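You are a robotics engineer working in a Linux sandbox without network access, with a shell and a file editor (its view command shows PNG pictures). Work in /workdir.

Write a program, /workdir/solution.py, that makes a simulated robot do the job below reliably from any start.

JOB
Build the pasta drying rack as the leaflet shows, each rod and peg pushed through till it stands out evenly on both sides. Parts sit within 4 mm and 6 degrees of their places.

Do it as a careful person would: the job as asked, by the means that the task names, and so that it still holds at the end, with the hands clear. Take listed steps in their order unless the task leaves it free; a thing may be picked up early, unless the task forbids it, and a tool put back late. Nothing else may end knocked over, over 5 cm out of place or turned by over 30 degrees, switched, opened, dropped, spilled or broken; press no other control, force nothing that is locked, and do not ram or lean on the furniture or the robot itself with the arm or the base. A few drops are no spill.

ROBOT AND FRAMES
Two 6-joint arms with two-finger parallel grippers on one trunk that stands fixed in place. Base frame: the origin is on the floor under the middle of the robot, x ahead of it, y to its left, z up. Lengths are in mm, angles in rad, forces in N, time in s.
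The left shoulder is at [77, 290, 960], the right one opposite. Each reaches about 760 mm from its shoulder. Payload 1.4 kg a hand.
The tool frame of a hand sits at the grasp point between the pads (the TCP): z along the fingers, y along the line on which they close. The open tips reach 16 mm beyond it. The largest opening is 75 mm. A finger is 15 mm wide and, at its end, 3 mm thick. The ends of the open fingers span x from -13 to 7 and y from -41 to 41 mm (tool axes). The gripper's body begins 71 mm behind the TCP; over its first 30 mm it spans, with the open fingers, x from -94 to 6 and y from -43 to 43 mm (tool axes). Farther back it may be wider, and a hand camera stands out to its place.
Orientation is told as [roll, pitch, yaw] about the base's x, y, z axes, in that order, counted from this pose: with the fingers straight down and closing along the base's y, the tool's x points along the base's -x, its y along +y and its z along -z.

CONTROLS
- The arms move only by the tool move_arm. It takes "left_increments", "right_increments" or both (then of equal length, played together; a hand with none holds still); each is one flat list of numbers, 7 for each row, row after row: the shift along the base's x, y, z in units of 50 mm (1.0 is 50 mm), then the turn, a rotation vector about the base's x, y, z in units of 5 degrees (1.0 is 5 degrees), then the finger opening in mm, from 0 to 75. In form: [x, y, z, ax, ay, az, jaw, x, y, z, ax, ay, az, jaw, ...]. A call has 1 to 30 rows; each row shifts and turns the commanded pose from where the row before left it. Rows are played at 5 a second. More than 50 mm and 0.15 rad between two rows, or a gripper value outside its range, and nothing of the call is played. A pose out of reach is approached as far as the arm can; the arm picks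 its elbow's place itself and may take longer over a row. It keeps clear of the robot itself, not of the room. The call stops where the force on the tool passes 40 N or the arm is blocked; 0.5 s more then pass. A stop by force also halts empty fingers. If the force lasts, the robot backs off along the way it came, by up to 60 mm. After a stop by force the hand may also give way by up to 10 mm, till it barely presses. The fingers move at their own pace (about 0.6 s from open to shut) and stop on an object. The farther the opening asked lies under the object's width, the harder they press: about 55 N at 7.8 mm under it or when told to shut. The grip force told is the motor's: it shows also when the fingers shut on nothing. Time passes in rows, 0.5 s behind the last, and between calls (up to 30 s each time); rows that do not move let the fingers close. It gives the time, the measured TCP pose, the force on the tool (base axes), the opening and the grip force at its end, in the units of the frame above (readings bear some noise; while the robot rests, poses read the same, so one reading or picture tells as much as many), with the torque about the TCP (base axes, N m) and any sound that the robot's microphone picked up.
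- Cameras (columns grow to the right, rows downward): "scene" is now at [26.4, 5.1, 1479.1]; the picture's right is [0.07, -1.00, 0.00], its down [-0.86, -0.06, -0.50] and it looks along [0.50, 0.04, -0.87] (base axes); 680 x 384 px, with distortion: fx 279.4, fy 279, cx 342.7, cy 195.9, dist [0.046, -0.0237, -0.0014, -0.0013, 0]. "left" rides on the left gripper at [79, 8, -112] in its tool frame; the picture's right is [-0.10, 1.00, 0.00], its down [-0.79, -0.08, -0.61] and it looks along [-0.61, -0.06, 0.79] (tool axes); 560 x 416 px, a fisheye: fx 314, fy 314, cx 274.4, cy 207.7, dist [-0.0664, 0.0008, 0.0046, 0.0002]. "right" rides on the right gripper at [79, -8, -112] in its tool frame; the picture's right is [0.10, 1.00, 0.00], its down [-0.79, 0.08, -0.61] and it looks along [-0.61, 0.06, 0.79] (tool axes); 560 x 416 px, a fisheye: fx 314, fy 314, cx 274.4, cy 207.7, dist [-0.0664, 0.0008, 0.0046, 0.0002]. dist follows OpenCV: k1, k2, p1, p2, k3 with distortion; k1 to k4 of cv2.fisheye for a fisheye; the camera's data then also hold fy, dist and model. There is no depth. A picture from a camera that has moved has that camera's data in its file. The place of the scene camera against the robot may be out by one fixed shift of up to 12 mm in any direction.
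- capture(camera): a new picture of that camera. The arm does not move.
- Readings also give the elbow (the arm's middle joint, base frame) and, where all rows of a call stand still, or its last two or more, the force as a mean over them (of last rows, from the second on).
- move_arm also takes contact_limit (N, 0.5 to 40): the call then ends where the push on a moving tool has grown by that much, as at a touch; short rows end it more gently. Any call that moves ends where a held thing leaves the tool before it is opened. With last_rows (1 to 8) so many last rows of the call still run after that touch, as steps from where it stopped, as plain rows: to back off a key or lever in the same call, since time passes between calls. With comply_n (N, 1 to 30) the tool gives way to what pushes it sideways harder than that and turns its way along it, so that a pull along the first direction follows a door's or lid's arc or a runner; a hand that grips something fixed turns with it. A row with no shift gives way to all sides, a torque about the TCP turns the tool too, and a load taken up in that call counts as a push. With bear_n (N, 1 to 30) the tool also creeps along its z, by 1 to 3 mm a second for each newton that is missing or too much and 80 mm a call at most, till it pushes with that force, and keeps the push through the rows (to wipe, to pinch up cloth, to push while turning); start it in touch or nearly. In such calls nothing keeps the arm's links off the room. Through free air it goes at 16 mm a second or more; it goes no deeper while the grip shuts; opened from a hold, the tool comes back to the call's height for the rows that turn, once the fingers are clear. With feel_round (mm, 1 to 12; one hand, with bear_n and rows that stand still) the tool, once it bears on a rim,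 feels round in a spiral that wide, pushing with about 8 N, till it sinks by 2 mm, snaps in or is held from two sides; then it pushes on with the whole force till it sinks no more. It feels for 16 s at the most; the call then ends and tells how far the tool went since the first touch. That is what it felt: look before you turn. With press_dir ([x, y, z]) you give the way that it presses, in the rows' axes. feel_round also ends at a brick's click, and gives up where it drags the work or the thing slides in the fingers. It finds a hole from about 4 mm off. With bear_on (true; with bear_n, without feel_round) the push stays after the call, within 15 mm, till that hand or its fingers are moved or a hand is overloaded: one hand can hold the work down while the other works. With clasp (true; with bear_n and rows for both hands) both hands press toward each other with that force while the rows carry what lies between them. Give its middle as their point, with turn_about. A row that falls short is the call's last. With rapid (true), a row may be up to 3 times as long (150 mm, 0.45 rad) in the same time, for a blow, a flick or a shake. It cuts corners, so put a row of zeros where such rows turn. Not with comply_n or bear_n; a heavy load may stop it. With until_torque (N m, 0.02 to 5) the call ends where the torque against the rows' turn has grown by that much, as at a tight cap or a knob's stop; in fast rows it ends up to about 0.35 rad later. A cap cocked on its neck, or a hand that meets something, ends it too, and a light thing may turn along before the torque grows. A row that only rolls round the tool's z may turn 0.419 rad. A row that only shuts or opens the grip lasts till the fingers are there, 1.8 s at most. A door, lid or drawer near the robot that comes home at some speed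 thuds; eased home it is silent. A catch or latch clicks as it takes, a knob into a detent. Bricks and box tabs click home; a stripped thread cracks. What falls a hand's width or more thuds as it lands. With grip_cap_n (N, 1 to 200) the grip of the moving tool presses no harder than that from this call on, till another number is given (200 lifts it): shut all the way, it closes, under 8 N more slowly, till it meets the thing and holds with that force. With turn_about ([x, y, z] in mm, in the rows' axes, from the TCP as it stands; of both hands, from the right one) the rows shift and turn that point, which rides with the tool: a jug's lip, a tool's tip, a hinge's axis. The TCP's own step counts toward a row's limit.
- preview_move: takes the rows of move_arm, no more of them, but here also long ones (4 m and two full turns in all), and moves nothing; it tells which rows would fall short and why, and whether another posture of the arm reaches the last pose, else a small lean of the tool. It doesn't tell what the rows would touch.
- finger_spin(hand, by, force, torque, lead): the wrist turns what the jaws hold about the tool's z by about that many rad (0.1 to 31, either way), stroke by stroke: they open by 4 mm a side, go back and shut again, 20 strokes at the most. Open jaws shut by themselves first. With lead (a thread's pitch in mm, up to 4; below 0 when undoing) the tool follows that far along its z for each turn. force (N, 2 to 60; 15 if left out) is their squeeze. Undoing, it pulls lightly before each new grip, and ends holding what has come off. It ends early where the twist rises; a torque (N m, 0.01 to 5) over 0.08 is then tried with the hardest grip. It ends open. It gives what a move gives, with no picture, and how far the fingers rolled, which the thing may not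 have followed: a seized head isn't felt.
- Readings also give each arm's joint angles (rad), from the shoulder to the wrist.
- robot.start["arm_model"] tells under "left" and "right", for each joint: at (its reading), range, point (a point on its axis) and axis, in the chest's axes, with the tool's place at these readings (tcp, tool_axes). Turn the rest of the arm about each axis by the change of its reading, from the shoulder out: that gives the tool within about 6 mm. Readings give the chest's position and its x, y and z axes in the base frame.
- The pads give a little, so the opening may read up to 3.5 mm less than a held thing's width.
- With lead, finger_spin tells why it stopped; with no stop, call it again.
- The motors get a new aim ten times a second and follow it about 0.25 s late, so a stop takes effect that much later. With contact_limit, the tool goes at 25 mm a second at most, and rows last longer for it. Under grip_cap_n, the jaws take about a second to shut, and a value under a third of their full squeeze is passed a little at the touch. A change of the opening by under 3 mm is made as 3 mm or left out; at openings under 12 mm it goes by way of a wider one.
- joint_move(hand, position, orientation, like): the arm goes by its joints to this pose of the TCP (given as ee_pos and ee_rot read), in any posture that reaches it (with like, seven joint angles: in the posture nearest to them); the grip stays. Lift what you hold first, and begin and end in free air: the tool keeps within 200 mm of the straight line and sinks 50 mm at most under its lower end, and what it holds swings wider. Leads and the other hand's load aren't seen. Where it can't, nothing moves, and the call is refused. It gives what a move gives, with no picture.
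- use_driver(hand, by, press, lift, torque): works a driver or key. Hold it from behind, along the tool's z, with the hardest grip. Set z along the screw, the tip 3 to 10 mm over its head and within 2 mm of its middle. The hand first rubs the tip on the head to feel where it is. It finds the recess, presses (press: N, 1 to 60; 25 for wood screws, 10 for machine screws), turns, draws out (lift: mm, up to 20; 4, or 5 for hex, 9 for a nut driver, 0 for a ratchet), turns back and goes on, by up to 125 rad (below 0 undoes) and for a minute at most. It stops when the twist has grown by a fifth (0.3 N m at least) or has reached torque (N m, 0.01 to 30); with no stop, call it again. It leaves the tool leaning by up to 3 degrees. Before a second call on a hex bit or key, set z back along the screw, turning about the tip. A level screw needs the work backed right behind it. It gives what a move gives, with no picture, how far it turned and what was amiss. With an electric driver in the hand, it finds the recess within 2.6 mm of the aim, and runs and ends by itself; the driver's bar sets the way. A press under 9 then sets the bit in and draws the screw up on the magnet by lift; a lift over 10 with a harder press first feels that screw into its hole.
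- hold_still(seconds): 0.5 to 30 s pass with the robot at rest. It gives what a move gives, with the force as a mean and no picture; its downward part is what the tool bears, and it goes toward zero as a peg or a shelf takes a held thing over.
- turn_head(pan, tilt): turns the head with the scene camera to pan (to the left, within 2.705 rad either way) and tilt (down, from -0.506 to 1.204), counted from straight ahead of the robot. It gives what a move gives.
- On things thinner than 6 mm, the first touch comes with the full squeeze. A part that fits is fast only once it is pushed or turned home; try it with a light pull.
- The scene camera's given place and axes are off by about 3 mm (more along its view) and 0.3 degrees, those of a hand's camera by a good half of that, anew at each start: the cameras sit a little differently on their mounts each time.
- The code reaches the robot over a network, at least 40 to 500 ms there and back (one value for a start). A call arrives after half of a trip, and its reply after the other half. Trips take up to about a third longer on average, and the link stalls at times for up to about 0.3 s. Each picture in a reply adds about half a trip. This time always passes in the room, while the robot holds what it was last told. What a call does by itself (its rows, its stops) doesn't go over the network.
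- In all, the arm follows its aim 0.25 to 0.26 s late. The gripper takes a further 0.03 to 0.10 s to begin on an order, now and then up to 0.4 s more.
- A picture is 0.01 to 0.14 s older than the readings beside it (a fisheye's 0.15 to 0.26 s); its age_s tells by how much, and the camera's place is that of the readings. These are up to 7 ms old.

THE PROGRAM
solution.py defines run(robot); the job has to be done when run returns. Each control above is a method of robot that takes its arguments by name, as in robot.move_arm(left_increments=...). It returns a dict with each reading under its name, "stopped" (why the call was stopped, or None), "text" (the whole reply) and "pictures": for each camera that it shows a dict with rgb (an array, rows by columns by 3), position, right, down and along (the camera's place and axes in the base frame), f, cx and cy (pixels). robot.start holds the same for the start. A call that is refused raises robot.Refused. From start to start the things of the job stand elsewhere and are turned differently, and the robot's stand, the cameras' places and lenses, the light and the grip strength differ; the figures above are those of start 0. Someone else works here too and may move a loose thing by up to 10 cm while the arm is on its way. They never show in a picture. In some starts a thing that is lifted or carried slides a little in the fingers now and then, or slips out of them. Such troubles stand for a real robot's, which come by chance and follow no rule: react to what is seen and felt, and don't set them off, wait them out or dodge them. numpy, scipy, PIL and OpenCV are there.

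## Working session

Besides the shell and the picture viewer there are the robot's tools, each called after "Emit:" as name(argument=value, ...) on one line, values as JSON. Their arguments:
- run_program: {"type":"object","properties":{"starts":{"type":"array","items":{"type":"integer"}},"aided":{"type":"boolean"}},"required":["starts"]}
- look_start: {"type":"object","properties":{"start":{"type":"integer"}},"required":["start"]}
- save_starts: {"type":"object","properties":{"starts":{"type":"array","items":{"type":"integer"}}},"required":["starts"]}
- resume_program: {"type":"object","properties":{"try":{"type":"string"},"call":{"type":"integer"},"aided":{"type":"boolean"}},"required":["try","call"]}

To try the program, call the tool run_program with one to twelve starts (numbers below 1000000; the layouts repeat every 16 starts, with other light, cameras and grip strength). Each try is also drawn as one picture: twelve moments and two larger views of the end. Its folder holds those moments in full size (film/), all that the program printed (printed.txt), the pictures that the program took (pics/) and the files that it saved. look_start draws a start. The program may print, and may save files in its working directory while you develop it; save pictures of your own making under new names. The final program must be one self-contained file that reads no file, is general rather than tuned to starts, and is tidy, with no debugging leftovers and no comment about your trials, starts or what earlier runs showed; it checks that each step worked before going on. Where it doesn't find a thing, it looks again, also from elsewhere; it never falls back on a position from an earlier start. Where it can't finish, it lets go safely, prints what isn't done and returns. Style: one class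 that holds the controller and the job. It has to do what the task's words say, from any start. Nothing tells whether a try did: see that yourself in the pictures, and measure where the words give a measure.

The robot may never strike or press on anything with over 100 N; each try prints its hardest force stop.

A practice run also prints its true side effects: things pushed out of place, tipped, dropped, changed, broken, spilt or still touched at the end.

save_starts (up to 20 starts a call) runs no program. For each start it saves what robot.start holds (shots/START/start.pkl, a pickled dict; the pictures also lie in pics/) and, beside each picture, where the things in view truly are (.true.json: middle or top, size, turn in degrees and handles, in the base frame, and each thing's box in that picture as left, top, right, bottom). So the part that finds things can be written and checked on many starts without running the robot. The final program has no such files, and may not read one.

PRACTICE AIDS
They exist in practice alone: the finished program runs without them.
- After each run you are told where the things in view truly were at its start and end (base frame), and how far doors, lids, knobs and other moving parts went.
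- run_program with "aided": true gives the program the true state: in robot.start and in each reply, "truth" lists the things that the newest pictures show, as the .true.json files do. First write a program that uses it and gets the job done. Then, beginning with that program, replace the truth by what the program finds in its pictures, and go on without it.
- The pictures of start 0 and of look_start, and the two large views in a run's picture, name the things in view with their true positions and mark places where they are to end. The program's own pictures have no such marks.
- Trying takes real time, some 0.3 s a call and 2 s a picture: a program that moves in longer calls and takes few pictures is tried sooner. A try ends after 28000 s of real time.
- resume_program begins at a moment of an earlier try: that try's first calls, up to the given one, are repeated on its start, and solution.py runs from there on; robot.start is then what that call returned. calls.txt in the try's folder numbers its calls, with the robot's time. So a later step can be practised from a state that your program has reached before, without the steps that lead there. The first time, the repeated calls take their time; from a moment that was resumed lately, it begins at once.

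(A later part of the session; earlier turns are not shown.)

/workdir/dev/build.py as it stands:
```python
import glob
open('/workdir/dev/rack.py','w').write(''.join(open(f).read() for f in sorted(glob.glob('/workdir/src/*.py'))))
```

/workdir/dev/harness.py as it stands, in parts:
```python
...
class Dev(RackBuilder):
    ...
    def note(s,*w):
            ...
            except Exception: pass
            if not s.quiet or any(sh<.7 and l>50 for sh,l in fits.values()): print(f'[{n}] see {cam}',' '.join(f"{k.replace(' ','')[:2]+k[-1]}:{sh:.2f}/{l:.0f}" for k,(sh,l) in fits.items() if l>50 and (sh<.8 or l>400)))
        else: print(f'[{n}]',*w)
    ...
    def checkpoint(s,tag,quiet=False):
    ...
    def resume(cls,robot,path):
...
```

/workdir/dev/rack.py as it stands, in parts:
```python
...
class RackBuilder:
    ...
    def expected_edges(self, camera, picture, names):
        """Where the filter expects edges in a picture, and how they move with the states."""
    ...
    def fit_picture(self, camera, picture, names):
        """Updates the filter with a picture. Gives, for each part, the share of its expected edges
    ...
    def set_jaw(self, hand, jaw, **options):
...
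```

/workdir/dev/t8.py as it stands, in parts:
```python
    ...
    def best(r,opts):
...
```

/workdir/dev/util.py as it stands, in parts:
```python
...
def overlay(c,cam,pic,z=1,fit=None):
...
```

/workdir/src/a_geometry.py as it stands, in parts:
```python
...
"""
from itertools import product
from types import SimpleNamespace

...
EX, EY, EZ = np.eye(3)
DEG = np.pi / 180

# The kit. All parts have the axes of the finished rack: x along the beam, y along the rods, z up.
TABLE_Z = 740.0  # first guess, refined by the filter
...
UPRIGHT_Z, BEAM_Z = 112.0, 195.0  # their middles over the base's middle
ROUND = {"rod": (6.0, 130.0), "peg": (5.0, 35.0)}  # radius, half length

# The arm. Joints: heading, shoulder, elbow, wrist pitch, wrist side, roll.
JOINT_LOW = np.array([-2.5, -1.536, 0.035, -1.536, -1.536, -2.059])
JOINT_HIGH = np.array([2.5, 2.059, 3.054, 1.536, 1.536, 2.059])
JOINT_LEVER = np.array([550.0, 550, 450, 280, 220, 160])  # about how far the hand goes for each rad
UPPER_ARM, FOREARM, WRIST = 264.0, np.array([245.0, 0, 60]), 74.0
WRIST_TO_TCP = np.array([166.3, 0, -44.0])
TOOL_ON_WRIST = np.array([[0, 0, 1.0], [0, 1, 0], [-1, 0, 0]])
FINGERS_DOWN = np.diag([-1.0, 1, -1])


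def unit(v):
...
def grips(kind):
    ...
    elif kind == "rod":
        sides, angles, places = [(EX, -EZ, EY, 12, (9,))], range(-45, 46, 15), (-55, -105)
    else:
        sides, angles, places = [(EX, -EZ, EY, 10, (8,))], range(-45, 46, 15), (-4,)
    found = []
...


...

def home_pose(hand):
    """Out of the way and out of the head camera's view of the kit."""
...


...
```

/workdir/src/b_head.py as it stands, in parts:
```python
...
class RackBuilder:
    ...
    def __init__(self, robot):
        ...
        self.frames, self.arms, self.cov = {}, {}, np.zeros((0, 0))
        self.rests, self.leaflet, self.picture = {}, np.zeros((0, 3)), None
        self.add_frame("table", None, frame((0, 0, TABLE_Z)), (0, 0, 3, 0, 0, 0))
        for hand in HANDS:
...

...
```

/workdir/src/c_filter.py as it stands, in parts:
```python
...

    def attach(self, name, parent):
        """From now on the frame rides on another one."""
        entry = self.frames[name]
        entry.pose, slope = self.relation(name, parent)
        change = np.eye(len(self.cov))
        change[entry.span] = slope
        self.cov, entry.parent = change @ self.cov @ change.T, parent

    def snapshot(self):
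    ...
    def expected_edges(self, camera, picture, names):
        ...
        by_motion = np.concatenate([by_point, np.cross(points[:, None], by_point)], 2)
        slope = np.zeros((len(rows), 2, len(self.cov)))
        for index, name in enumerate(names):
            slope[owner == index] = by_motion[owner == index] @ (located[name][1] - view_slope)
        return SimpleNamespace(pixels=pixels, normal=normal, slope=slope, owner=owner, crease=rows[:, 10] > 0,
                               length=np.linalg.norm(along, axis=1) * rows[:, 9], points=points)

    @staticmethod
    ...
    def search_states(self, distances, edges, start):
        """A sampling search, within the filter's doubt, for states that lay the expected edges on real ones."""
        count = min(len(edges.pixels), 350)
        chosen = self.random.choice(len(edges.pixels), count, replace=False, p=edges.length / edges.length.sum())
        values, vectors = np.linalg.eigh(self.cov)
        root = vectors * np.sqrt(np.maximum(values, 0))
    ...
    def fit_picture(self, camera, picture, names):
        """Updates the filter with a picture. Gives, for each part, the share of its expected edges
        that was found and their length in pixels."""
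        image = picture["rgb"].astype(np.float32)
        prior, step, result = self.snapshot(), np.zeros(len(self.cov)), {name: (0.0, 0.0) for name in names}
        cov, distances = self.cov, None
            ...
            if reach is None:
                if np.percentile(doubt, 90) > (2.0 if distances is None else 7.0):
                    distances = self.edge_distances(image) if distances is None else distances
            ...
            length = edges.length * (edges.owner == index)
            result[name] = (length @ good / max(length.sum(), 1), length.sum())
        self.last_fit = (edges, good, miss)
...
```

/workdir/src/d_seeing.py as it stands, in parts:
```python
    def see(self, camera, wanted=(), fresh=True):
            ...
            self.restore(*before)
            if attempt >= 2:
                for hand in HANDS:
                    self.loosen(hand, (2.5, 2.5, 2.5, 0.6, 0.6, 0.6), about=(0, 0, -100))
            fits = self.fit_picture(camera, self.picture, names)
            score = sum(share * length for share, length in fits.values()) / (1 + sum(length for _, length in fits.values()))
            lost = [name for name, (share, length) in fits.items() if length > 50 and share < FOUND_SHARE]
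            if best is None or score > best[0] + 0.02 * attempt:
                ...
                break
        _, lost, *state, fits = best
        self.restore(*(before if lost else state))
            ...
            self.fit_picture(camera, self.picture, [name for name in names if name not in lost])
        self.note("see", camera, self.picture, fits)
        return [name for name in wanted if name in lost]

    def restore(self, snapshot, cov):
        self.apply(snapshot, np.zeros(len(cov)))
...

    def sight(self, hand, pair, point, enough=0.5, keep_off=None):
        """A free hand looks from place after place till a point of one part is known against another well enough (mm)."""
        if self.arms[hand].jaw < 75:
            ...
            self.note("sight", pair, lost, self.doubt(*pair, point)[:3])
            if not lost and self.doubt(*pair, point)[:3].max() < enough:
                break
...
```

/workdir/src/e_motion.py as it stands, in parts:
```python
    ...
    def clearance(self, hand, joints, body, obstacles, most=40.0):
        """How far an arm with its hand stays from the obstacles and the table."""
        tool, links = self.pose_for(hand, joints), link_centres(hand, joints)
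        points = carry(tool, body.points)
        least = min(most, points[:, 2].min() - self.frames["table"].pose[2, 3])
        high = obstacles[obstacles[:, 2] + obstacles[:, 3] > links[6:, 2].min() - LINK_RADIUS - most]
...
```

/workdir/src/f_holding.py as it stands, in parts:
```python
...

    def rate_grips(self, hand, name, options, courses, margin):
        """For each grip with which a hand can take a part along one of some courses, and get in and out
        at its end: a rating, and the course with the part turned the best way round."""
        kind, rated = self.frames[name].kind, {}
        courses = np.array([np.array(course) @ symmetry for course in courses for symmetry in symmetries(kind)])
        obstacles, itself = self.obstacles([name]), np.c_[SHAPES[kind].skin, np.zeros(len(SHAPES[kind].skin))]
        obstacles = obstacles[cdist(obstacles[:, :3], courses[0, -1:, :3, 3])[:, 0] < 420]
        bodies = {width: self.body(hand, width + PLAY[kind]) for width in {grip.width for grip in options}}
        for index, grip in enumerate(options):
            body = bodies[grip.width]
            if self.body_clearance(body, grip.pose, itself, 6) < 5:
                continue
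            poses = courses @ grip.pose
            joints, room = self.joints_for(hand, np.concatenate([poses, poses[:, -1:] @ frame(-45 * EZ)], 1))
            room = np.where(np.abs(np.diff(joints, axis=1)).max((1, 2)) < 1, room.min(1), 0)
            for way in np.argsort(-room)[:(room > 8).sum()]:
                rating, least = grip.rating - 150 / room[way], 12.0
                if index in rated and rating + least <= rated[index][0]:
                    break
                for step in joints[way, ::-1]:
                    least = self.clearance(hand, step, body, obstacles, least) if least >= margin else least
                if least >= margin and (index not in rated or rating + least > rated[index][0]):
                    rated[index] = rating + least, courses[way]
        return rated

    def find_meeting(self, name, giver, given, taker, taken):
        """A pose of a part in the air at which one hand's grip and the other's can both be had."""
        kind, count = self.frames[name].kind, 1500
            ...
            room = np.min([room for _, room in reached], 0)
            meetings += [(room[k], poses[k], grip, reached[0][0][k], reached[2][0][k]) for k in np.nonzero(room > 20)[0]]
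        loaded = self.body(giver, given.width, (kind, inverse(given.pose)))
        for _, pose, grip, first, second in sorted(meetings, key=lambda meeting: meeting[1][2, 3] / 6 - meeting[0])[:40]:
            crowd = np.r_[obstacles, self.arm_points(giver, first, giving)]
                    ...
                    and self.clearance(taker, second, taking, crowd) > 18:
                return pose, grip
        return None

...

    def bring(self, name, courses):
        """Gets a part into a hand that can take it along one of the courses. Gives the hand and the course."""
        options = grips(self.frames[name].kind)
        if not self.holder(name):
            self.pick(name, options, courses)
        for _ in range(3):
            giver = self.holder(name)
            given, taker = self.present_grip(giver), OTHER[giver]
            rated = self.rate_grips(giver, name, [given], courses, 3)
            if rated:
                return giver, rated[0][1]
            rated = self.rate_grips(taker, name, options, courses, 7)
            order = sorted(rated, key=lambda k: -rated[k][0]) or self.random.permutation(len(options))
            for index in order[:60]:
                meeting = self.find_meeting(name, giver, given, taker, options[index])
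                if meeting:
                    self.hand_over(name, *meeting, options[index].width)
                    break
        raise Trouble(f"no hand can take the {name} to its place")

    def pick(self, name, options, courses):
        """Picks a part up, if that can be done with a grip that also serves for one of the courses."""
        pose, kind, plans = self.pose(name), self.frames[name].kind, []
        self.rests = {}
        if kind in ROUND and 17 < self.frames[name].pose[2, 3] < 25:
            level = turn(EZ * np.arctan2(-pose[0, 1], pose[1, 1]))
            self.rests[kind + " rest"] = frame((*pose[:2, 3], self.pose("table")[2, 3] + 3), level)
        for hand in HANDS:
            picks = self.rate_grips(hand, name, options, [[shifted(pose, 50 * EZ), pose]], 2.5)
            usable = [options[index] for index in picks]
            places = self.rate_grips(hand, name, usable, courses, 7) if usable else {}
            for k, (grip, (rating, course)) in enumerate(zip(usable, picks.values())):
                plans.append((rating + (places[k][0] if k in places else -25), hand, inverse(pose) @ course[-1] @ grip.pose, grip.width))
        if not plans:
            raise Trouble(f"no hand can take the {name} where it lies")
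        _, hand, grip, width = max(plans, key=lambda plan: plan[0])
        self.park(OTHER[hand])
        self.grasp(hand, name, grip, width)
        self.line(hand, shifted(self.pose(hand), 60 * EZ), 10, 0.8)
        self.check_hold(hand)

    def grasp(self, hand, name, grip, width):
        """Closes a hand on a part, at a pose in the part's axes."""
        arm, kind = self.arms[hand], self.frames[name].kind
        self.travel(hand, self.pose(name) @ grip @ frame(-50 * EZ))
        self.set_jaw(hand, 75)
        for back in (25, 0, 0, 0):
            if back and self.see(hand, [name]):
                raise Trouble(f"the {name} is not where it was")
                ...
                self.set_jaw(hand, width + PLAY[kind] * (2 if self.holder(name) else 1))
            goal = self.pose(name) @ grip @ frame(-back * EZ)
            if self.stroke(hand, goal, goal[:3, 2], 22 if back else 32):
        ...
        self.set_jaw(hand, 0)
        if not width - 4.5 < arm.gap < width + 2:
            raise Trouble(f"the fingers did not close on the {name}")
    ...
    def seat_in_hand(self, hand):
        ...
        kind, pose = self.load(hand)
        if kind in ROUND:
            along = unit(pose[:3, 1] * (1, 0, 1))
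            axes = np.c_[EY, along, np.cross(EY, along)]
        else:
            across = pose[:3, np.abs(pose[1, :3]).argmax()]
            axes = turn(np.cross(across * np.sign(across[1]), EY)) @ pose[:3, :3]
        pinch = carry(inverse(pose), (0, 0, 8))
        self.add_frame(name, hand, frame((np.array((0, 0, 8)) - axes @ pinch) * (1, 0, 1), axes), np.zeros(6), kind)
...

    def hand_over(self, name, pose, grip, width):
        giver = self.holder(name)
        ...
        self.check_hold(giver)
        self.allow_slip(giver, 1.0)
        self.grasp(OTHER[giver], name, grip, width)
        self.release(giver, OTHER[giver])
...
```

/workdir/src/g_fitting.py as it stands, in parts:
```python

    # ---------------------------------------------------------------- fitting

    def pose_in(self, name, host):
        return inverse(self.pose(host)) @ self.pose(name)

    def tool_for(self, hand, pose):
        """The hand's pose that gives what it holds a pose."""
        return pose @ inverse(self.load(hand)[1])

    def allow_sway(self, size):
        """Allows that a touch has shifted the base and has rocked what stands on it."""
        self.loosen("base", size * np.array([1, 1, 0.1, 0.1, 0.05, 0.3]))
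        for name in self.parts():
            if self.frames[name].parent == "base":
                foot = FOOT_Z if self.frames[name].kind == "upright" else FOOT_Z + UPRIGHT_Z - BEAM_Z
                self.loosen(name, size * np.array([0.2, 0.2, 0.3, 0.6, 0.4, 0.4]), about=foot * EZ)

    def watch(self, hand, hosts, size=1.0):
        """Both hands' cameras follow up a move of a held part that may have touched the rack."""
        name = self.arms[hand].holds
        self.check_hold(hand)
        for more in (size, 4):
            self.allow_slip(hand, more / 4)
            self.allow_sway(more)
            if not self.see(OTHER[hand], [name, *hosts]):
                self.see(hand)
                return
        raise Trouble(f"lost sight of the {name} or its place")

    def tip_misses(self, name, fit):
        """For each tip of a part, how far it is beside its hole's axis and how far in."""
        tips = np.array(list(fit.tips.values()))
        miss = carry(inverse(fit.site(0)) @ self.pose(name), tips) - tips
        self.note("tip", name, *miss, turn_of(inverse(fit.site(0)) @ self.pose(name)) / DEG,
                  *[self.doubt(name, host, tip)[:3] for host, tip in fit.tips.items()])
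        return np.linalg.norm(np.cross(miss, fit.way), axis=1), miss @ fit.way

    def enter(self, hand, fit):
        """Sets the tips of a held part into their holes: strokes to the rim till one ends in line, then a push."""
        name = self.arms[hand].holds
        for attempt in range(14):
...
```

```bash
cd /workdir && python - <<'EOF'
p='src/a_geometry.py'; s=open(p).read()
s=s.replace('''ROUND = {"rod": (6.0, 130.0), "peg": (5.0, 35.0)}  # radius, half length
''','''ROUND = {"rod": (6.0, 130.0), "peg": (5.0, 35.0)}  # radius, half length
# How each part goes in, in its own axes: the way, how far from the rim to home, and its leading tips.
SEATS = {
    "upright": SimpleNamespace(way=-EZ, deep=21.0, tips=np.array([-TOP_Z * EZ])),
    "beam": SimpleNamespace(way=-EZ, deep=53.0, tips=np.array([(MORTISE_X, 0, -14), (-MORTISE_X, 0, -14)])),
    "peg": SimpleNamespace(way=EY, deep=46.0, tips=np.array([35 * EY])),
    "rod": SimpleNamespace(way=EY, deep=150.0, tips=np.array([130 * EY])),
}
# The leaflet's steps: each part and its place along the base, the far ones first.
STEPS = [("upright", MORTISE_X), ("upright", -MORTISE_X), ("beam", 0), ("peg", MORTISE_X), ("peg", -MORTISE_X)]
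STEPS += [("rod", ROD_PITCH * hole) for hole in (2, 1, 0, -1, -2)]
''')
s=s.replace("[(EX, -EZ, EY, 12, (9,))], range(-45, 46, 15), (-55, -105)","[(EX, -EZ, EY, 12, (9, 5))], range(-45, 46, 15), (-55, -105)")
s=s.replace("[(EX, -EZ, EY, 10, (8,))], range(-45, 46, 15), (-4,)","[(EX, -EZ, EY, 10, (8, 4.5))], range(-45, 46, 15), (-4, -32)")
s=s.replace('''def home_pose(hand):''','''def nearest_twin(kind, pose):
    """The symmetry of a part that is nearest to a pose."""
    twin = frame(axes=turn(EZ * (np.pi if pose[1, 1] < 0 else 0)))
    rest = inverse(twin) @ pose
    return twin @ frame(axes=turn(EY * np.arctan2(rest[0, 2], rest[0, 0]) * (kind in ROUND)))


def home_pose(hand):''')
s=s.replace("def home_pose(","def parking_pose(")
open(p,'w').write(s)

p='src/b_head.py'; s=open(p).read()
s=s.replace('''        self.rests, self.leaflet, self.picture = {}, np.zeros((0, 3)), None
''','''        self.rests, self.leaflet, self.picture, self.fits = {}, np.zeros((0, 3)), None, {}
        self.slots = [SimpleNamespace(kind=kind, x=x, part=None, twin=np.eye(4), done=False) for kind, x in STEPS]
''')
s=s.replace("SHORT =","PEG_REGRIP = 31.0  # how far short of home a peg that is held at its middle has to be let go\nSHORT =")
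open(p,'w').write(s)

p='src/c_filter.py'; s=open(p).read()
s=s.replace('''    def attach(self, name, parent):
        """From now on the frame rides on another one."""
        entry = self.frames[name]
        entry.pose, slope = self.relation(name, parent)
        change = np.eye(len(self.cov))
        change[entry.span] = slope
        self.cov, entry.parent = change @ self.cov @ change.T, parent
''','''    def attach(self, name, parent, twin=np.eye(4)):
        """From now on the frame rides on another one. A symmetry (twin) renames its axes."""
        entry, (pose, slope) = self.frames[name], self.relation(name, parent)
        change = np.eye(len(self.cov))
        change[entry.span] = adjoint(inverse(twin)) @ slope
        self.cov, entry.parent, entry.pose = change @ self.cov @ change.T, parent, pose @ twin
''')
s=s.replace('''        slope = np.zeros((len(rows), 2, len(self.cov)))
        for index, name in enumerate(names):
            slope[owner == index] = by_motion[owner == index] @ (located[name][1] - view_slope)
        return SimpleNamespace(pixels=pixels, normal=normal, slope=slope, owner=owner, crease=rows[:, 10] > 0,
                               length=np.linalg.norm(along, axis=1) * rows[:, 9], points=points)
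''','''        slope, end = np.zeros((len(rows), 2, len(self.cov))), np.zeros(len(rows), bool)
        for index, name in enumerate(names):
            own = owner == index
            slope[own] = by_motion[own] @ (located[name][1] - view_slope)
            if self.frames[name].kind in ROUND:
                end[own] = np.abs((unit(by_point[own] @ located[name][0][:3, 1]) * normal[own]).sum(1)) > 0.6
        return SimpleNamespace(pixels=pixels, normal=normal, slope=slope, owner=owner, crease=rows[:, 10] > 0, end=end,
                               length=np.linalg.norm(along, axis=1) * rows[:, 9])
''')
s=s.replace('''        count = min(len(edges.pixels), 350)
        chosen = self.random.choice(len(edges.pixels), count, replace=False, p=edges.length / edges.length.sum())
''','''        count, weight = 350, edges.length * (1 + 5 * edges.end)
        chosen = np.searchsorted(np.cumsum(weight), (np.arange(count) + 0.5) * weight.sum() / count)
''')
s=s.replace('''        """Updates the filter with a picture. Gives, for each part, the share of its expected edges
        that was found and their length in pixels."""''','''        """Updates the filter with a picture. Gives, for each part, the share of its expected edges that was found,
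        their length in pixels, and the length found of a round part's ends less that not found."""''')
s=s.replace("{name: (0.0, 0.0) for name in names}","dict.fromkeys(names, Match(0, 0, 0))")
s=s.replace("if np.percentile(doubt, 90) > (2.0 if distances is None else 7.0):","if max(np.percentile(doubt, 90), (doubt * edges.end).max()) > (2.0 if distances is None else 7.0):")
s=s.replace("result[name] = (length @ good / max(length.sum(), 1), length.sum())","result[name] = Match(length @ good / max(length.sum(), 1), length.sum(), length @ (edges.end * (2 * good - 1)))")
open(p,'w').write(s)
p='src/a_geometry.py'; s=open(p).read()
s=s.replace("from itertools import product\n","from collections import namedtuple\nfrom itertools import product\n")
s=s.replace('''DEG = np.pi / 180
''','''DEG = np.pi / 180
Match = namedtuple("Match", "share length ends")
''')
open(p,'w').write(s)

p='src/d_seeing.py'; s=open(p).read()
s=s.replace("score = sum(share * length for share, length in fits.values()) / (1 + sum(length for _, length in fits.values()))","score = sum(fit.share * fit.length for fit in fits.values()) / (1 + sum(fit.length for fit in fits.values()))")
s=s.replace("lost = [name for name, (share, length) in fits.items() if length > 50 and share < FOUND_SHARE]","lost = [name for name, fit in fits.items() if fit.length > 50 and fit.share < FOUND_SHARE]")
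s=s.replace("_, lost, *state, fits = best","_, lost, *state, self.fits = best").replace('self.picture, fits)','self.picture, self.fits)')
open(p,'w').write(s)

p='src/e_motion.py'; s=open(p).read()
s=s.replace("home_pose","parking_pose")
s=s.replace('''least = min(most, points[:, 2].min() - self.frames["table"].pose[2, 3])''','''least = min(most, points[:, 2].min() - self.frames["table"].pose[2, 3] + 3)''')
s=s.replace('"""How far an arm with its hand stays from the obstacles and the table."""','"""How far an arm with its hand stays from the obstacles and the table, which the fingers may graze."""')
open(p,'w').write(s)

p='src/f_holding.py'; s=open(p).read()
a=s.index('    def rate_grips('); b=s.index('    def find_meeting(')
s=s[:a]+'''    def rate_grips(self, hand, name, options, courses, margin):
        """For each grip with which a hand can take a part along one of some courses, and get in and out
        at its end: a rating, and the number of the best course."""
        kind, rated = self.frames[name].kind, {}
        obstacles, itself = self.obstacles([name]), np.c_[SHAPES[kind].skin, np.zeros(len(SHAPES[kind].skin))]
        obstacles = obstacles[cdist(obstacles[:, :3], courses[0, -1:, :3, 3])[:, 0] < 420]
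        bodies = {width: self.body(hand, width + PLAY[kind]) for width in {grip.width for grip in options}}
        for index, grip in enumerate(options):
            body = bodies[grip.width]
            if self.body_clearance(body, grip.pose, itself, 6) < 5:
                continue
            poses = courses @ grip.pose
            joints, room = self.joints_for(hand, np.concatenate([poses, poses[:, -1:] @ frame(-45 * EZ)], 1))
            room = np.where(np.abs(np.diff(joints, axis=1)).max((1, 2)) < 1, room.min(1), 0)
            for way in np.argsort(-room)[:(room > 8).sum()]:
                rating, least = grip.rating - 150 / room[way], 12.0
                if index in rated and rating + least <= rated[index][0] + 0.5:
                    break
                for step in np.roll(joints[way, ::-1], -1, 0):
                    least = self.clearance(hand, step, body, obstacles, least) if least >= margin else least
                if least >= margin and (index not in rated or rating + least > rated[index][0]):
                    rated[index] = rating + least, way
        return rated

'''+s[b:]
s=s.replace('''            meetings += [(room[k], poses[k], grip, reached[0][0][k], reached[2][0][k]) for k in np.nonzero(room > 20)[0]]''','''            meetings += [(room[k], poses[k], symmetry, reached[0][0][k], reached[2][0][k]) for k in np.nonzero(room > 20)[0]]''')
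s=s.replace("for _, pose, grip, first, second in sorted(","for _, pose, symmetry, first, second in sorted(").replace("                return pose, grip\n","                return pose, symmetry\n")
s=s.replace('"""A pose of a part in the air at which one hand\'s grip and the other\'s can both be had."""','"""A pose of a part in the air at which both hands\' grips can be had, and the symmetry for the taker\'s."""')
a=s.index('    def bring('); b=s.index('    def grasp(')
s=s[:a]+'''    def bring(self, name, courses):
        """Gets a part into a hand that can take it along one of the courses. Gives the hand and the course's number."""
        options = grips(self.frames[name].kind)
        if not self.holder(name):
            self.pick(name, options, courses)
        for _ in range(3):
            giver = self.holder(name)
            given, taker = self.present_grip(giver), OTHER[giver]
            rated = self.rate_grips(giver, name, [given], courses, 1)
            if rated:
                return giver, rated[0][1]
            rated = self.rate_grips(taker, name, options, courses, 6)
            order = sorted(rated, key=lambda k: -rated[k][0]) or self.random.permutation(len(options))
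            for index in order[:60]:
                meeting = self.find_meeting(name, giver, given, taker, options[index])
                if meeting:
                    self.hand_over(name, *meeting, options[index])
                    break
        raise Trouble(f"no hand can take the {name} to its place")

    def take(self, name, options, then, courses=None):
        """Grasps a part so that it can go to a pose (then) and, if possible, along one of the courses. Gives the hand."""
        twins, plans = symmetries(self.frames[name].kind), []
        for hand in HANDS:
            picks = self.rate_grips(hand, name, options, np.stack([then @ twins, self.pose(name) @ twins], 1), 2.5)
            usable = [options[index] for index in picks]
            places = {} if courses is None else self.rate_grips(hand, name, usable, courses, 6)
            for k, (grip, (rating, way)) in enumerate(zip(usable, picks.values())):
                plans.append((rating + (places[k][0] if k in places else -25), hand, grip, twins[way]))
        if not plans:
            raise Trouble(f"no hand can take the {name} where it is")
        _, hand, grip, twin = max(plans, key=lambda plan: plan[0])
        self.attach(name, self.frames[name].parent, twin)
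        self.park(OTHER[hand])
        self.grasp(hand, name, grip)
        return hand

    def pick(self, name, options, courses):
        pose, kind = self.pose(name), self.frames[name].kind
        self.rests = {}
        if kind in ROUND and 17 < self.frames[name].pose[2, 3] < 25:
            level = turn(EZ * np.arctan2(-pose[0, 1], pose[1, 1]))
            self.rests[kind + " rest"] = frame((*pose[:2, 3], self.pose("table")[2, 3] + 3), level)
        hand = self.take(name, options, shifted(pose, 50 * EZ), courses)
        self.line(hand, shifted(self.pose(hand), 60 * EZ), 10, 0.8)
        self.check_hold(hand)

'''+s[b:]
s=s.replace('''    def grasp(self, hand, name, grip, width):
        """Closes a hand on a part, at a pose in the part's axes."""
        arm, kind = self.arms[hand], self.frames[name].kind
        self.travel(hand, self.pose(name) @ grip @ frame(-50 * EZ))''','''    def grasp(self, hand, name, grip):
        """Closes a hand on a part."""
        arm, kind, width = self.arms[hand], self.frames[name].kind, grip.width
        self.travel(hand, self.pose(name) @ grip.pose @ frame(-50 * EZ))''')
s=s.replace("goal = self.pose(name) @ grip @ frame(-back * EZ)","goal = self.pose(name) @ grip.pose @ frame(-back * EZ)")
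s=s.replace('''        if kind in ROUND:
            along = unit(pose[:3, 1] * (1, 0, 1))
            axes = np.c_[EY, along, np.cross(EY, along)]
        else:
            across = pose[:3, np.abs(pose[1, :3]).argmax()]
            axes = turn(np.cross(across * np.sign(across[1]), EY)) @ pose[:3, :3]
''','''        across = pose[:3, np.abs(pose[1, :3]).argmax()]
        axes = turn(np.cross(across * np.sign(across[1]), EY)) @ pose[:3, :3]
''')
s=s.replace('''    def hand_over(self, name, pose, grip, width):''','''    def hand_over(self, name, pose, twin, grip):''')
s=s.replace('''        self.grasp(OTHER[giver], name, grip, width)''','''        self.attach(name, giver, twin)
        self.grasp(OTHER[giver], name, grip)''')
open(p,'w').write(s)

open('src/g_fitting.py','w').write('''
    # ---------------------------------------------------------------- fitting

    def tool_for(self, hand, pose):
        """The hand's pose that gives what it holds a pose."""
        return pose @ inverse(self.load(hand)[1])

    def hosts(self, slot):
        """What a slot's part goes into or onto: a part for each of its tips."""
        if slot.kind in ("upright", "rod"):
            return ["base" if slot.kind == "upright" else "beam"]
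        uprights = [other.part for other in self.slots[:2] if other.x * slot.x >= 0]
        return uprights if slot.twin[1, 1] > 0 else uprights[::-1]

    def site(self, slot):
        """A slot's pose, from where its hosts are."""
        base, host = self.pose("base"), self.pose(self.hosts(slot)[0])
        if slot.kind == "beam":
            far, near = (carry(self.pose(other.part), TOP_Z * EZ) for other in self.slots[:2])
            along, across = unit(far - near), unit(np.cross(base[:3, 2], far - near))
            return frame((far + near) / 2, np.c_[along, across, np.cross(along, across)]) @ frame((BEAM_Z - UPRIGHT_Z - TOP_Z) * EZ)
        at = {"upright": (slot.x, 0, UPRIGHT_Z), "peg": (0, 0, PEG_HOLE_Z), "rod": (slot.x, 0, 0)}[slot.kind]
        return host @ nearest_twin("base", inverse(host) @ base) @ frame(at)

    def aim(self, slot, short):
        """The pose of a slot's part when it is short of home by so much."""
        return self.site(slot) @ slot.twin @ frame(-short * SEATS[slot.kind].way)

    def misses(self, slot):
        """For each tip of a slot's part, how far it is beside its hole's axis and how far short of home."""
        seat, pose = SEATS[slot.kind], inverse(self.aim(slot, 0)) @ self.pose(slot.part)
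        miss = carry(pose, seat.tips) - seat.tips
        self.note("tip", slot.part, *(miss + seat.deep * seat.way), turn_of(pose) / DEG,
                  *[self.doubt(slot.part, host, tip)[:3] for host, tip in zip(self.hosts(slot), seat.tips)])
        return np.linalg.norm(np.cross(miss, seat.way), axis=1), -miss @ seat.way

    def in_hole(self, slot):
        """Whether a slot's part has gone in, at least by its tips."""
        slot.twin = nearest_twin(slot.kind, inverse(self.site(slot)) @ self.pose(slot.part))
        aside, short = self.misses(slot)
        return aside.max() < 4 + SHAPES[slot.kind].radius / 15 * (slot.kind == "rod") and np.abs(short).max() < SEATS[slot.kind].deep - 4

    def allow_sway(self, size):
        """Allows that a touch has shifted the base and has rocked what stands on it."""
        self.loosen("base", size * np.array([0.8, 0.8, 0.1, 0.15, 0.05, 0.2]))
        for name in self.parts():
            kind, parent = self.frames[name].kind, self.frames[name].parent
            if (kind, parent) == ("upright", "base"):
                self.loosen(name, size * np.array([0.1, 0.1, 0.2, 0.5, 0.4, 0.4]), about=FOOT_Z * EZ)
            elif (kind, parent) == ("beam", "base"):
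                self.loosen(name, size * np.array([1, 0.1, 0.1, 0.7, 0.05, 0.5]), about=(FOOT_Z + UPRIGHT_Z - BEAM_Z) * EZ)
            elif (kind, parent) == ("upright", "beam"):
                self.loosen(name, size * np.array([0.05, 0.05, 0.02, 0.25, 0.25, 0.1]), about=(BEAM_Z - UPRIGHT_Z) * EZ)

    def watch(self, hand, slot, size=1.0):
        """Both hands' cameras follow up a move of a held part that may have touched the rack. Gives its misses."""
        self.check_hold(hand)
        for slip, sway in ((size / 4, size), (1.5, 3)):
            self.allow_slip(hand, slip)
            self.allow_sway(sway)
            if not self.see(OTHER[hand], [slot.part, *self.hosts(slot)]):
                self.see(hand)
                return self.misses(slot)
        raise Trouble(f"lost sight of the {slot.part} or its place")

    def take_up_watch(self, hand, slot):
        """The free hand finds a place, out of the other's way, from which it sees the held part and its hosts."""
        seat, body = SEATS[slot.kind], self.body(hand, self.arms[hand].gap, self.load(hand))
        tools = np.array([self.tool_for(hand, self.aim(slot, short)) for short in (seat.deep + 10, seat.deep / 2, -10)])
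        keep_off = np.vstack([self.arm_points(hand, joints, body, 15) for joints in self.joints_for(hand, tools)[0]])
        for host, tip in zip(self.hosts(slot), seat.tips):
            self.sight(OTHER[hand], [slot.part, host], tip, keep_off)

    def present(self, slot):
        """Brings a slot's part before its hole. Gives the hand that holds it."""
        seat, twins = SEATS[slot.kind], symmetries(slot.kind)
        shorts = (seat.deep + 30, seat.deep / 2 + 15, PEG_REGRIP if slot.kind == "peg" else 0)
        hand, way = self.bring(slot.part, self.site(slot) @ twins[:, None] @ [frame(-short * seat.way) for short in shorts])
        slot.twin = twins[way]
        self.travel(hand, self.tool_for(hand, self.aim(slot, seat.deep + 28)))
        self.check_hold(hand)
        self.allow_slip(hand, 1.0)
        self.see(hand, [slot.part])
        self.take_up_watch(hand, slot)
        return hand

    def enter(self, hand, slot):
        """Sets the tips of a held part into their holes: strokes to the rim till one ends in line, then a push."""
        seat = SEATS[slot.kind]
        for attempt in range(14):
            aim = self.aim(slot, seat.deep - (1.5 if attempt else -4))
            if self.stroke(hand, self.tool_for(hand, aim), aim[:3, :3] @ seat.way, learn=0.5 if attempt else 1):
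                raise Trouble(f"the {slot.part} ran into something")
            aside, short = self.watch(hand, slot, 0.15)
            if aside.max() < 1.1 + 0.07 * attempt and short.min() < seat.deep + 1.2:
                self.line(hand, self.tool_for(hand, self.aim(slot, seat.deep - 12)), 4)
                depth = seat.deep - self.watch(hand, slot)[1]
                if depth.min() > 4:
                    return
                host, tip = self.hosts(slot)[depth.argmin()], seat.tips[depth.argmin()]
                on_rim = self.relation(slot.part, host, tip + (0.3 - depth.min()) * seat.way)[0]
                self.assume(slot.part, host, on_rim, [0.4 if share else None for share in seat.way] + [None] * 3, tip)
        raise Trouble(f"the {slot.part} does not go into its hole")

    def drive(self, hand, slot):
        """Pushes a held part on along its hole, as far as the grip allows. A short last move would stick, so it gets a run-up."""
        pinch = carry(inverse(self.load(hand)[1]), (0, 0, 8))
        goal = -4 if slot.kind not in ROUND else PEG_REGRIP if pinch[1] > -20 else 0
        longest, tolerance = (20, 5) if slot.kind not in ROUND else (45, 4 if goal else 1.6)
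        short, ahead = self.misses(slot)[1].mean(), 0.0
        for _ in range(8):
            if abs(short - goal) < tolerance:
                break
            if slot.kind in ROUND and short - goal < 10 and not goal:
                self.line(hand, self.tool_for(hand, self.aim(slot, 18)), 6)
                short = 18
            count = np.ceil(abs(short - goal) / longest)
            target = short + (goal - short) / count
            self.line(hand, self.tool_for(hand, self.aim(slot, target - ahead)), 5)
            short = self.watch(hand, slot)[1].mean()
            if short - target > 14:
                raise Trouble(f"the {slot.part} jams")
            ahead = np.clip(ahead + 0.7 * (short - target), -6, 8)

    def inspect(self, hand, slot):
        """Looks how far a part that no hand holds has gone in."""
        seat, name = SEATS[slot.kind], slot.part
        self.allow_sway(2)
        for attempt in range(5):
            self.loosen(name, np.r_[0.3 + (2 + 2 * attempt) * np.abs(seat.way), 0.4, 0.4 * (slot.kind not in ROUND), 0.4])
            if attempt:
                self.travel(hand, self.pose_for(hand, self.find_view(hand, [name, self.hosts(slot)[0]], (0, 0, 0))))
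            lost = self.see(hand, [name, *self.hosts(slot)])
            self.note("inspect", name, lost, np.round(self.fits[name], 2))
            sure = max(self.doubt(name, host, tip)[:3] @ np.abs(seat.way) for host, tip in zip(self.hosts(slot), seat.tips)) < 0.7
            if not lost and sure and (slot.kind not in ROUND or self.fits[name].ends > 8):
                return
        raise Trouble(f"cannot see whether the {name} is in its place")

    def fill(self, slot):
        """Fits a slot's part, from whatever state it is in."""
        for attempt in range(4):
            if not self.in_hole(slot):
                hand = self.present(slot)
                self.enter(hand, slot)
            else:
                hand = self.holder(slot.part)
                if not hand:
                    ends = [grip for grip in grips(slot.kind) if slot.kind != "peg" or grip.pose[1, 3] < -18]
                    hand = self.take(slot.part, ends, self.aim(slot, 0))
                    self.in_hole(slot)
                self.take_up_watch(hand, slot)
            self.drive(hand, slot)
            self.release(hand, self.hosts(slot)[0] if slot.kind in ROUND else "base")
            self.inspect(OTHER[hand], slot)
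            if self.in_hole(slot) and np.abs(self.misses(slot)[1]).max() < (2.2 if slot.kind in ROUND else 1.3) + 0.4 * attempt:
                return
        raise Trouble(f"the {slot.part} does not get home")

    def note(self, *what):
        pass
''')
s=open('src/d_seeing.py').read()
s=s.replace("def sight(self, hand, pair, point, enough=0.5, keep_off=None):","def sight(self, hand, pair, point, keep_off):").replace("well enough (mm).","well enough.").replace(".max() < enough",".max() < 0.5")
open('src/d_seeing.py','w').write(s)
s=open('dev/harness.py').read()
s=s.replace("for sh,l in fits.values()","for sh,l,_ in fits.values()").replace("for k,(sh,l) in fits.items()","for k,(sh,l,_) in fits.items()")
open('dev/harness.py','w').write(s)
EOF
grep -n "home_pose" src/*.py dev/harness.py dev/util.py; python dev/build.py; cat > solution.py <<'EOF'
import sys; sys.path.insert(0,'/workdir/dev')
from harness import *
@guarded
def run(robot):
    c=Dev.resume(robot,'/workdir/runs/017_start0/ck/beam.pkl'); c.quiet=True
    c.slots=[SimpleNamespace(kind=kind, x=x, part=None, twin=np.eye(4), done=False) for kind, x in STEPS]
    for s,n in zip(c.slots,['upright 0','upright 1','beam']): s.part=n
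    for n in ('upright 0','upright 1'): c.attach(n,'beam')
    for k,slot in enumerate(c.slots[3:6]):
        used=[s.part for s in c.slots]
        slot.part=min([n for n in c.parts() if n.startswith(slot.kind) and n not in used],key=lambda n:c.pose(n)[0,3])
        t=time.time(); c.fill(slot); c.park(*HANDS); c.checkpoint(f's{k+3}'); print('real',time.time()-t)
EOF
```

```text
(no output)
```

Emit:
resume_program(try="017_start0", call=156)

```text
start 0: the program ran to its end; ended at 355 s after 3 calls; force stops 0; side effects: none; picture: runs/018_start0/film.png
truly, at the start (base frame, mm): rack base middle [559.0, 46.0, 751.0], turned -95.0 degrees; top beam middle [587.0, 208.0, 754.0], turned -92.0 degrees; upright middle [537.0, 305.0, 751.0], turned 6.0 degrees; locking peg middle [613.0, -128.0, 761.0], turned -89.0 degrees; upright middle [534.0, 408.0, 751.0], turned 20.0 degrees; locking peg middle [653.0, -128.0, 761.0], turned -89.0 degrees; drying rod middle [356.0, -257.0, 762.0], turned -93.0 degrees; drying rod middle [394.0, -259.0, 762.0], turned -93.0 degrees; drying rod middle [432.0, -261.0, 762.0], turned -93.0 degrees; drying rod middle [470.0, -263.0, 762.0], turned -93.0 degrees; drying rod middle [508.0, -265.0, 762.0], turned -93.0 degrees; rod rest middle [432.0, -261.0, 751.0], turned -93.0 degrees
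truly, at the end (base frame, mm): rack base middle [559.0, 46.0, 751.0], turned -95.0 degrees; top beam middle [559.0, 46.0, 946.0], turned -95.0 degrees; upright middle [447.0, 56.0, 864.0], turned -95.0 degrees; locking peg middle [613.0, -128.0, 761.0], turned -89.0 degrees; upright middle [670.0, 37.0, 864.0], turned -95.0 degrees; locking peg middle [653.0, -128.0, 761.0], turned -89.0 degrees; drying rod middle [356.0, -257.0, 762.0], turned -93.0 degrees; drying rod middle [394.0, -259.0, 762.0], turned -93.0 degrees; drying rod middle [432.0, -261.0, 762.0], turned -93.0 degrees; drying rod middle [470.0, -263.0, 762.0], turned -93.0 degrees; drying rod middle [508.0, -265.0, 762.0], turned -93.0 degrees; peg rest middle [633.0, -128.0, 750.0], turned -89.0 degrees; rod rest middle [432.0, -261.0, 751.0], turned -93.0 degrees; leaflet middle [855.0, -62.0, 873.0], turned -83.0 degrees
[156] tip peg 0 [ -45.7  -126.57 -206.21] [ 0.3  -0.01  5.26] [1.96 1.83 1.59]
[159] see right bae:0.88/510 up0:0.63/166 pe0:0.37/96 pe1:0.72/105
Traceback (most recent call last):
  File "/workdir/dev/harness.py", line 56, in run
    try: f(robot)
         ~^^^^^^^
  File "solution.py", line 12, in run
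    t=time.time(); c.fill(slot); c.park(*HANDS); c.checkpoint(f's{k+3}'); print('real',time.time()-t)
                   ~~~~~~^^^^^^
  File "/workdir/dev/rack.py", line 1479, in fill
    hand = self.present(slot)
  File "/workdir/dev/rack.py", line 1413, in present
    hand, way = self.bring(slot.part, self.site(slot) @ twins[:, None] @ [frame(-short * seat.way) for short in shorts])
                ~~~~~~~~~~^^^^^^^^^^^^^^^^^^^^^^^^^^^^^^^^^^^^^^^^^^^^^^^^^^^^^^^^^^^^^^^^^^^^^^^^^^^^^^^^^^^^^^^^^^^^^^
  File "/workdir/dev/rack.py", line 1226, in bring
    self.pick(name, options, courses)
    ~~~~~~~~~^^^^^^^^^^^^^^^^^^^^^^^^
  File "/workdir/dev/rack.py", line 1265, in pick
    hand = self.take(name, options, shifted(pose, 50 * EZ), courses)
  File "/workdir/dev/rack.py", line 1256, in take
    self.grasp(hand, name, grip)
    ~~~~~~~~~~^^^^^^^^^^^^^^^^^^
  File "/workdir/dev/rack.py", line 1276, in grasp
    raise Trouble(f"the {name} is not where it was")
rack.Trouble: the peg 0 is not where it was

real 7 s
```

```bash
cd /workdir/dev && cat > refit.py <<'EOF'
"""python refit.py RUN N [wanted,..] [zoom cx cy half]: redo a see offline"""
from harness import *
import sys
def load(run,n):
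    d=glob.glob(f'/workdir/runs/{run}*')[0]
    c=Dev.resume(None,f'{d}/ck/see{n}.pkl'); r=pickle.load(open(f'{d}/ck/pic{n}.pkl','rb'))
    cam=list(r['pictures'])[0]; c.picture=r['pictures'][cam]; c.keep=False
    return c,cam,r
if __name__=='__main__':
    os.chdir('/tmp')
    c,cam,r=load(sys.argv[1],int(sys.argv[2])); W=sys.argv[3].split(',') if len(sys.argv)>3 else []
    pic=c.picture; e=c.expected_edges(cam,pic,c.parts()); z=4
    a=overlay(c,cam,pic,z,(e,np.ones(len(e.pixels),bool),None))
    before={n:c.pose(n) for n in W}
    print(c.see(cam,W,fresh=False),{k:np.round(v,2) for k,v in c.fits.items() if v.length>20})
    for n in W: print(n,offset(inverse(before[n])@c.pose(n))*(1,1,1,57,57,57))
    c.fit_picture(cam,pic,c.parts()); b=overlay(c,cam,pic,z)
    u,v=project(pic,carry(inverse(c.pose(cam+' camera')),c.pose(W[0])[:3,3])); u,v=(559-u)*z,(415-v)*z; H=int(sys.argv[4])*z if len(sys.argv)>4 else 90*z
    u,v=int(np.clip(u,H,560*z-H)),int(np.clip(v,H,416*z-H))
    mosaic([x[v-H:v+H,u-H:u+H] for x in (a,b)],2)
EOF
python refit.py 018 159 "peg 0"
```

```text
[158] see right bae:0.88/510 up0:0.63/166 pe0:0.37/96 pe1:0.72/105
['peg 0'] {'base': array([  0.88, 509.95,   0.  ]), 'upright 0': array([  0.63, 166.01,   0.  ]), 'upright 1': array([ 1.  , 82.47,  0.  ]), 'rod 0': array([  0.95, 246.02,   0.  ]), 'rod 1': array([ 0.97, 66.09,  4.64]), 'rod 2': array([  1.  , 186.43,   0.  ]), 'rod 3': array([  0.84, 154.78,   0.  ]), 'rod 4': array([  0.83, 152.89,   0.  ]), 'peg 0': array([ 0.37, 96.04, -0.46]), 'peg 1': array([  0.72, 104.87,   6.33])}
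peg 0 [-0.21 -0.02  0.16 -0.02 -0.   -0.03]
```

View /workdir/pics/m.png

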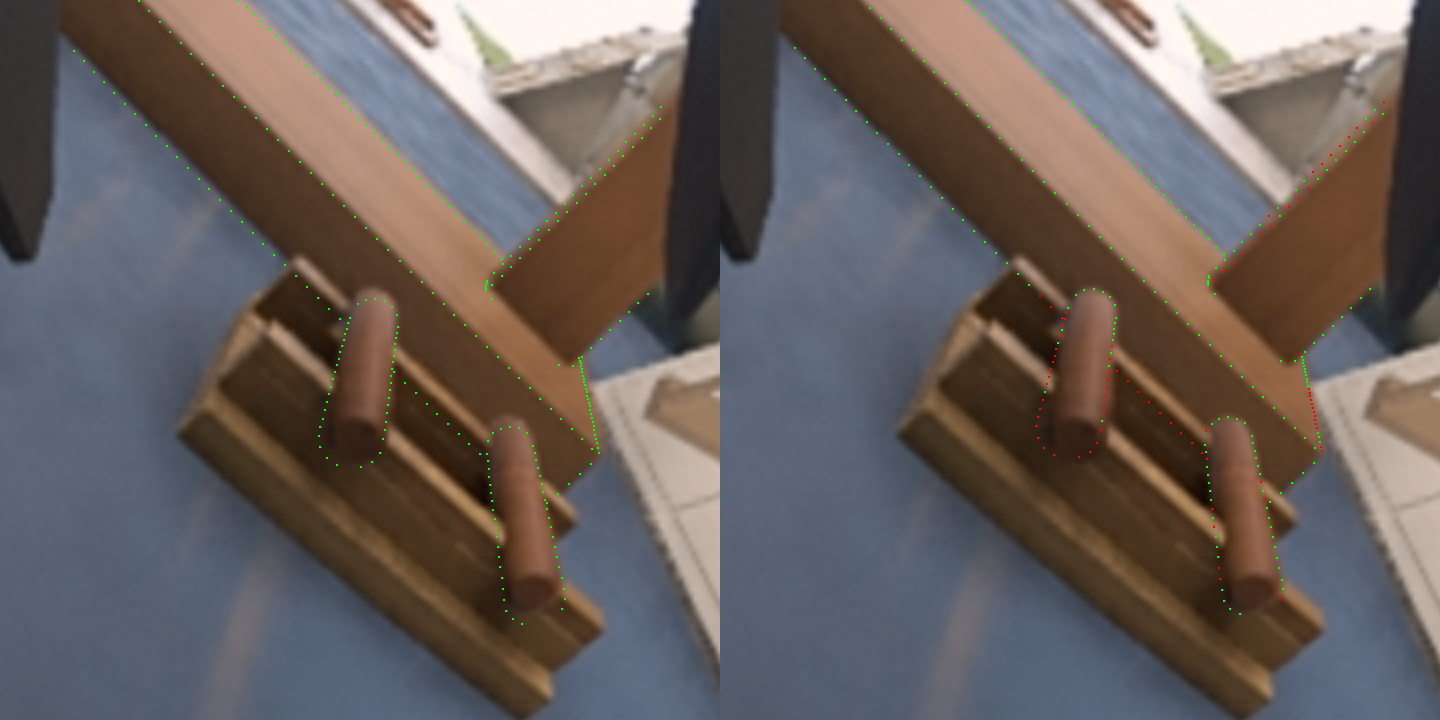

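```bash
cd /workdir && python - <<'EOF'
p='src/d_seeing.py'; s=open(p).read()
s=s.replace('''            if attempt >= 2:
                for hand in HANDS:
                    self.loosen(hand, (2.5, 2.5, 2.5, 0.6, 0.6, 0.6), about=(0, 0, -100))
''','''            for name in set(best[1]) & set(wanted) if best else ():
                self.allow_move(name, 3 if attempt == 3 else 1)
            for hand in HANDS if attempt >= 2 else ():
                self.loosen(hand, (2.5, 2.5, 2.5, 0.6, 0.6, 0.6), about=(0, 0, -100))
''')
s=s.replace('''    def restore(self''','''    def allow_move(self, name, size):
        """Allows that a part has moved a little, in the ways that are open to it."""
        entry = self.frames[name]
        if entry.parent in HANDS:
            self.allow_slip(entry.parent, size)
        elif entry.parent == "table":
            up = np.abs(entry.pose[2, :3]) if entry.kind not in ROUND else np.full(3, 0.5) * (1, 0, 1)
            self.loosen(name, 2 * size * np.r_[1.05 - up, 0.02 + up])
        else:
            self.allow_sway(size)
            self.loosen(name, size * np.r_[0.3 + 2 * np.abs(SEATS[entry.kind].way), 0.4, 0.4, 0.4])

    def restore(self''')
open(p,'w').write(s)
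p='src/f_holding.py'; s=open(p).read()
s=s.replace('''        self.set_jaw(hand, 75)
        for back in''','''        self.set_jaw(hand, 75)
        self.allow_move(name, 0.7)
        for back in''')
s=s.replace('''        self.allow_slip(giver, 1.0)
        self.attach(name, giver, twin)''','''        self.attach(name, giver, twin)''')
open(p,'w').write(s)
p='src/g_fitting.py'; s=open(p).read()
s=s.replace('''        for slip, sway in ((size / 4, size), (1.5, 3)):
            self.allow_slip(hand, slip)
            self.allow_sway(sway)
            if not self.see(OTHER[hand], [slot.part, *self.hosts(slot)]):
                self.see(hand)
                return self.misses(slot)
        raise Trouble(f"lost sight of the {slot.part} or its place")
''','''        self.allow_slip(hand, size / 4)
        self.allow_sway(size)
        lost = [self.see(camera, [slot.part, *self.hosts(slot)]) for camera in (OTHER[hand], hand)]
        if lost[0] and (lost[1] or self.see(OTHER[hand], lost[0])):
            raise Trouble(f"the {lost[0][0]} is not where it should be")
        return self.misses(slot)
''')
s=s.replace('''        self.allow_sway(2)
        for attempt in range(5):
            self.loosen(name, np.r_[0.3 + (2 + 2 * attempt) * np.abs(seat.way), 0.4, 0.4 * (slot.kind not in ROUND), 0.4])
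''','''        for attempt in range(5):
            self.allow_move(name, 1.5 + 0.5 * attempt)
''')
open(p,'w').write(s)
EOF
python dev/build.py; cd dev; python refit.py 018 159 "peg 0" | cut -c1-200
```

```text
[158] see right bae:0.88/510 up0:0.63/166 pe1:0.77/105
[] {'base': array([  0.88, 509.81,   0.  ]), 'upright 0': array([  0.63, 165.97,   0.  ]), 'upright 1': array([ 1.  , 82.46,  0.  ]), 'rod 0': array([  0.95, 245.36,   0.  ]), 'rod 1': array([ 0.97, 6
peg 0 [ 0.44 -0.41 -0.1   0.42  0.    0.82]
```

Emit:
resume_program(try="017_start0", call=156)

```text
start 0: the program ran to its end; ended at 364 s after 8 calls; force stops 0; side effects: stendi peg is still touched; picture: runs/019_start0/film.png
truly, at the start (base frame, mm): rack base middle [559.0, 46.0, 751.0], turned -95.0 degrees; top beam middle [587.0, 208.0, 754.0], turned -92.0 degrees; upright middle [537.0, 305.0, 751.0], turned 6.0 degrees; locking peg middle [613.0, -128.0, 761.0], turned -89.0 degrees; upright middle [534.0, 408.0, 751.0], turned 20.0 degrees; locking peg middle [653.0, -128.0, 761.0], turned -89.0 degrees; drying rod middle [356.0, -257.0, 762.0], turned -93.0 degrees; drying rod middle [394.0, -259.0, 762.0], turned -93.0 degrees; drying rod middle [432.0, -261.0, 762.0], turned -93.0 degrees; drying rod middle [470.0, -263.0, 762.0], turned -93.0 degrees; drying rod middle [508.0, -265.0, 762.0], turned -93.0 degrees; rod rest middle [432.0, -261.0, 751.0], turned -93.0 degrees
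truly, at the end (base frame, mm): rack base middle [559.0, 46.0, 751.0], turned -95.0 degrees; top beam middle [559.0, 46.0, 946.0], turned -95.0 degrees; upright middle [447.0, 56.0, 864.0], turned -95.0 degrees; locking peg middle [612.0, -126.0, 761.0], turned -88.0 degrees; upright middle [670.0, 37.0, 864.0], turned -95.0 degrees; locking peg middle [653.0, -128.0, 761.0], turned -89.0 degrees; drying rod middle [356.0, -257.0, 762.0], turned -93.0 degrees; drying rod middle [394.0, -259.0, 762.0], turned -93.0 degrees; drying rod middle [432.0, -261.0, 762.0], turned -93.0 degrees; drying rod middle [470.0, -263.0, 762.0], turned -93.0 degrees; drying rod middle [508.0, -265.0, 762.0], turned -93.0 degrees; peg rest middle [633.0, -128.0, 750.0], turned -89.0 degrees; rod rest middle [432.0, -261.0, 751.0], turned -93.0 degrees; leaflet middle [855.0, -62.0, 873.0], turned -83.0 degrees
[156] tip peg 0 [ -45.7  -126.57 -206.21] [ 0.3  -0.01  5.26] [1.96 1.83 1.59]
[159] see right bae:0.86/510 up0:0.64/156 up1:0.72/87 ro0:0.76/256 pe1:0.72/105
[162] grasp peg 0 25 [-0.05 -0.87 -0.32 -0.   -0.   -0.  ]
[163] grasp peg 0 0 [-0.42  0.62  0.11  0.01  0.   -0.  ]
Traceback (most recent call last):
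  File "/workdir/dev/harness.py", line 56, in run
    try: f(robot)
         ~^^^^^^^
  File "solution.py", line 12, in run
    t=time.time(); c.fill(slot); c.park(*HANDS); c.checkpoint(f's{k+3}'); print('real',time.time()-t)
                   ~~~~~~^^^^^^
  File "/workdir/dev/rack.py", line 1490, in fill
    hand = self.present(slot)
  File "/workdir/dev/rack.py", line 1425, in present
    hand, way = self.bring(slot.part, self.site(slot) @ twins[:, None] @ [frame(-short * seat.way) for short in shorts])
                ~~~~~~~~~~^^^^^^^^^^^^^^^^^^^^^^^^^^^^^^^^^^^^^^^^^^^^^^^^^^^^^^^^^^^^^^^^^^^^^^^^^^^^^^^^^^^^^^^^^^^^^^
  File "/workdir/dev/rack.py", line 1239, in bring
    self.pick(name, options, courses)
    ~~~~~~~~~^^^^^^^^^^^^^^^^^^^^^^^^
  File "/workdir/dev/rack.py", line 1278, in pick
    hand = self.take(name, options, shifted(pose, 50 * EZ), courses)
  File "/workdir/dev/rack.py", line 1269, in take
    self.grasp(hand, name, grip)
    ~~~~~~~~~~^^^^^^^^^^^^^^^^^^
  File "/workdir/dev/rack.py", line 1304, in grasp
    raise Trouble(f"the fingers did not close on the {name}")
rack.Trouble: the fingers did not close on the peg 0

real 10 s
```

```bash
cd /workdir && python - <<'EOF'
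p='src/f_holding.py'; s=open(p).read()
s=s.replace('''        if not width - 4.5 < arm.gap''','''        self.note("closed", name, arm.gap, self.reading[hand + "_gripper_force"])
        if not width - 4.5 < arm.gap''')
open(p,'w').write(s)
EOF
python dev/build.py; ls runs/019_start0/film | tail -3; cd dev; python - <<'EOF'
from refit import *
c,cam,r=load('019',162)
print(r['right_finger_gap'], inverse(c.pose('peg 0'))@c.pose('right'))
mosaic([cv2.imread('/workdir/runs/019_start0/ov/162_right.jpg')[:,:,::-1],cv2.imread('/workdir/runs/019_start0/film.png')[600:,640:,::-1]],2)
EOF
```

```text
09_364s.png
10_364s.png
11_364s.pngTraceback (most recent call last):
  File "<stdin>", line 3, in <module>
KeyError: 'right_finger_gap'
```

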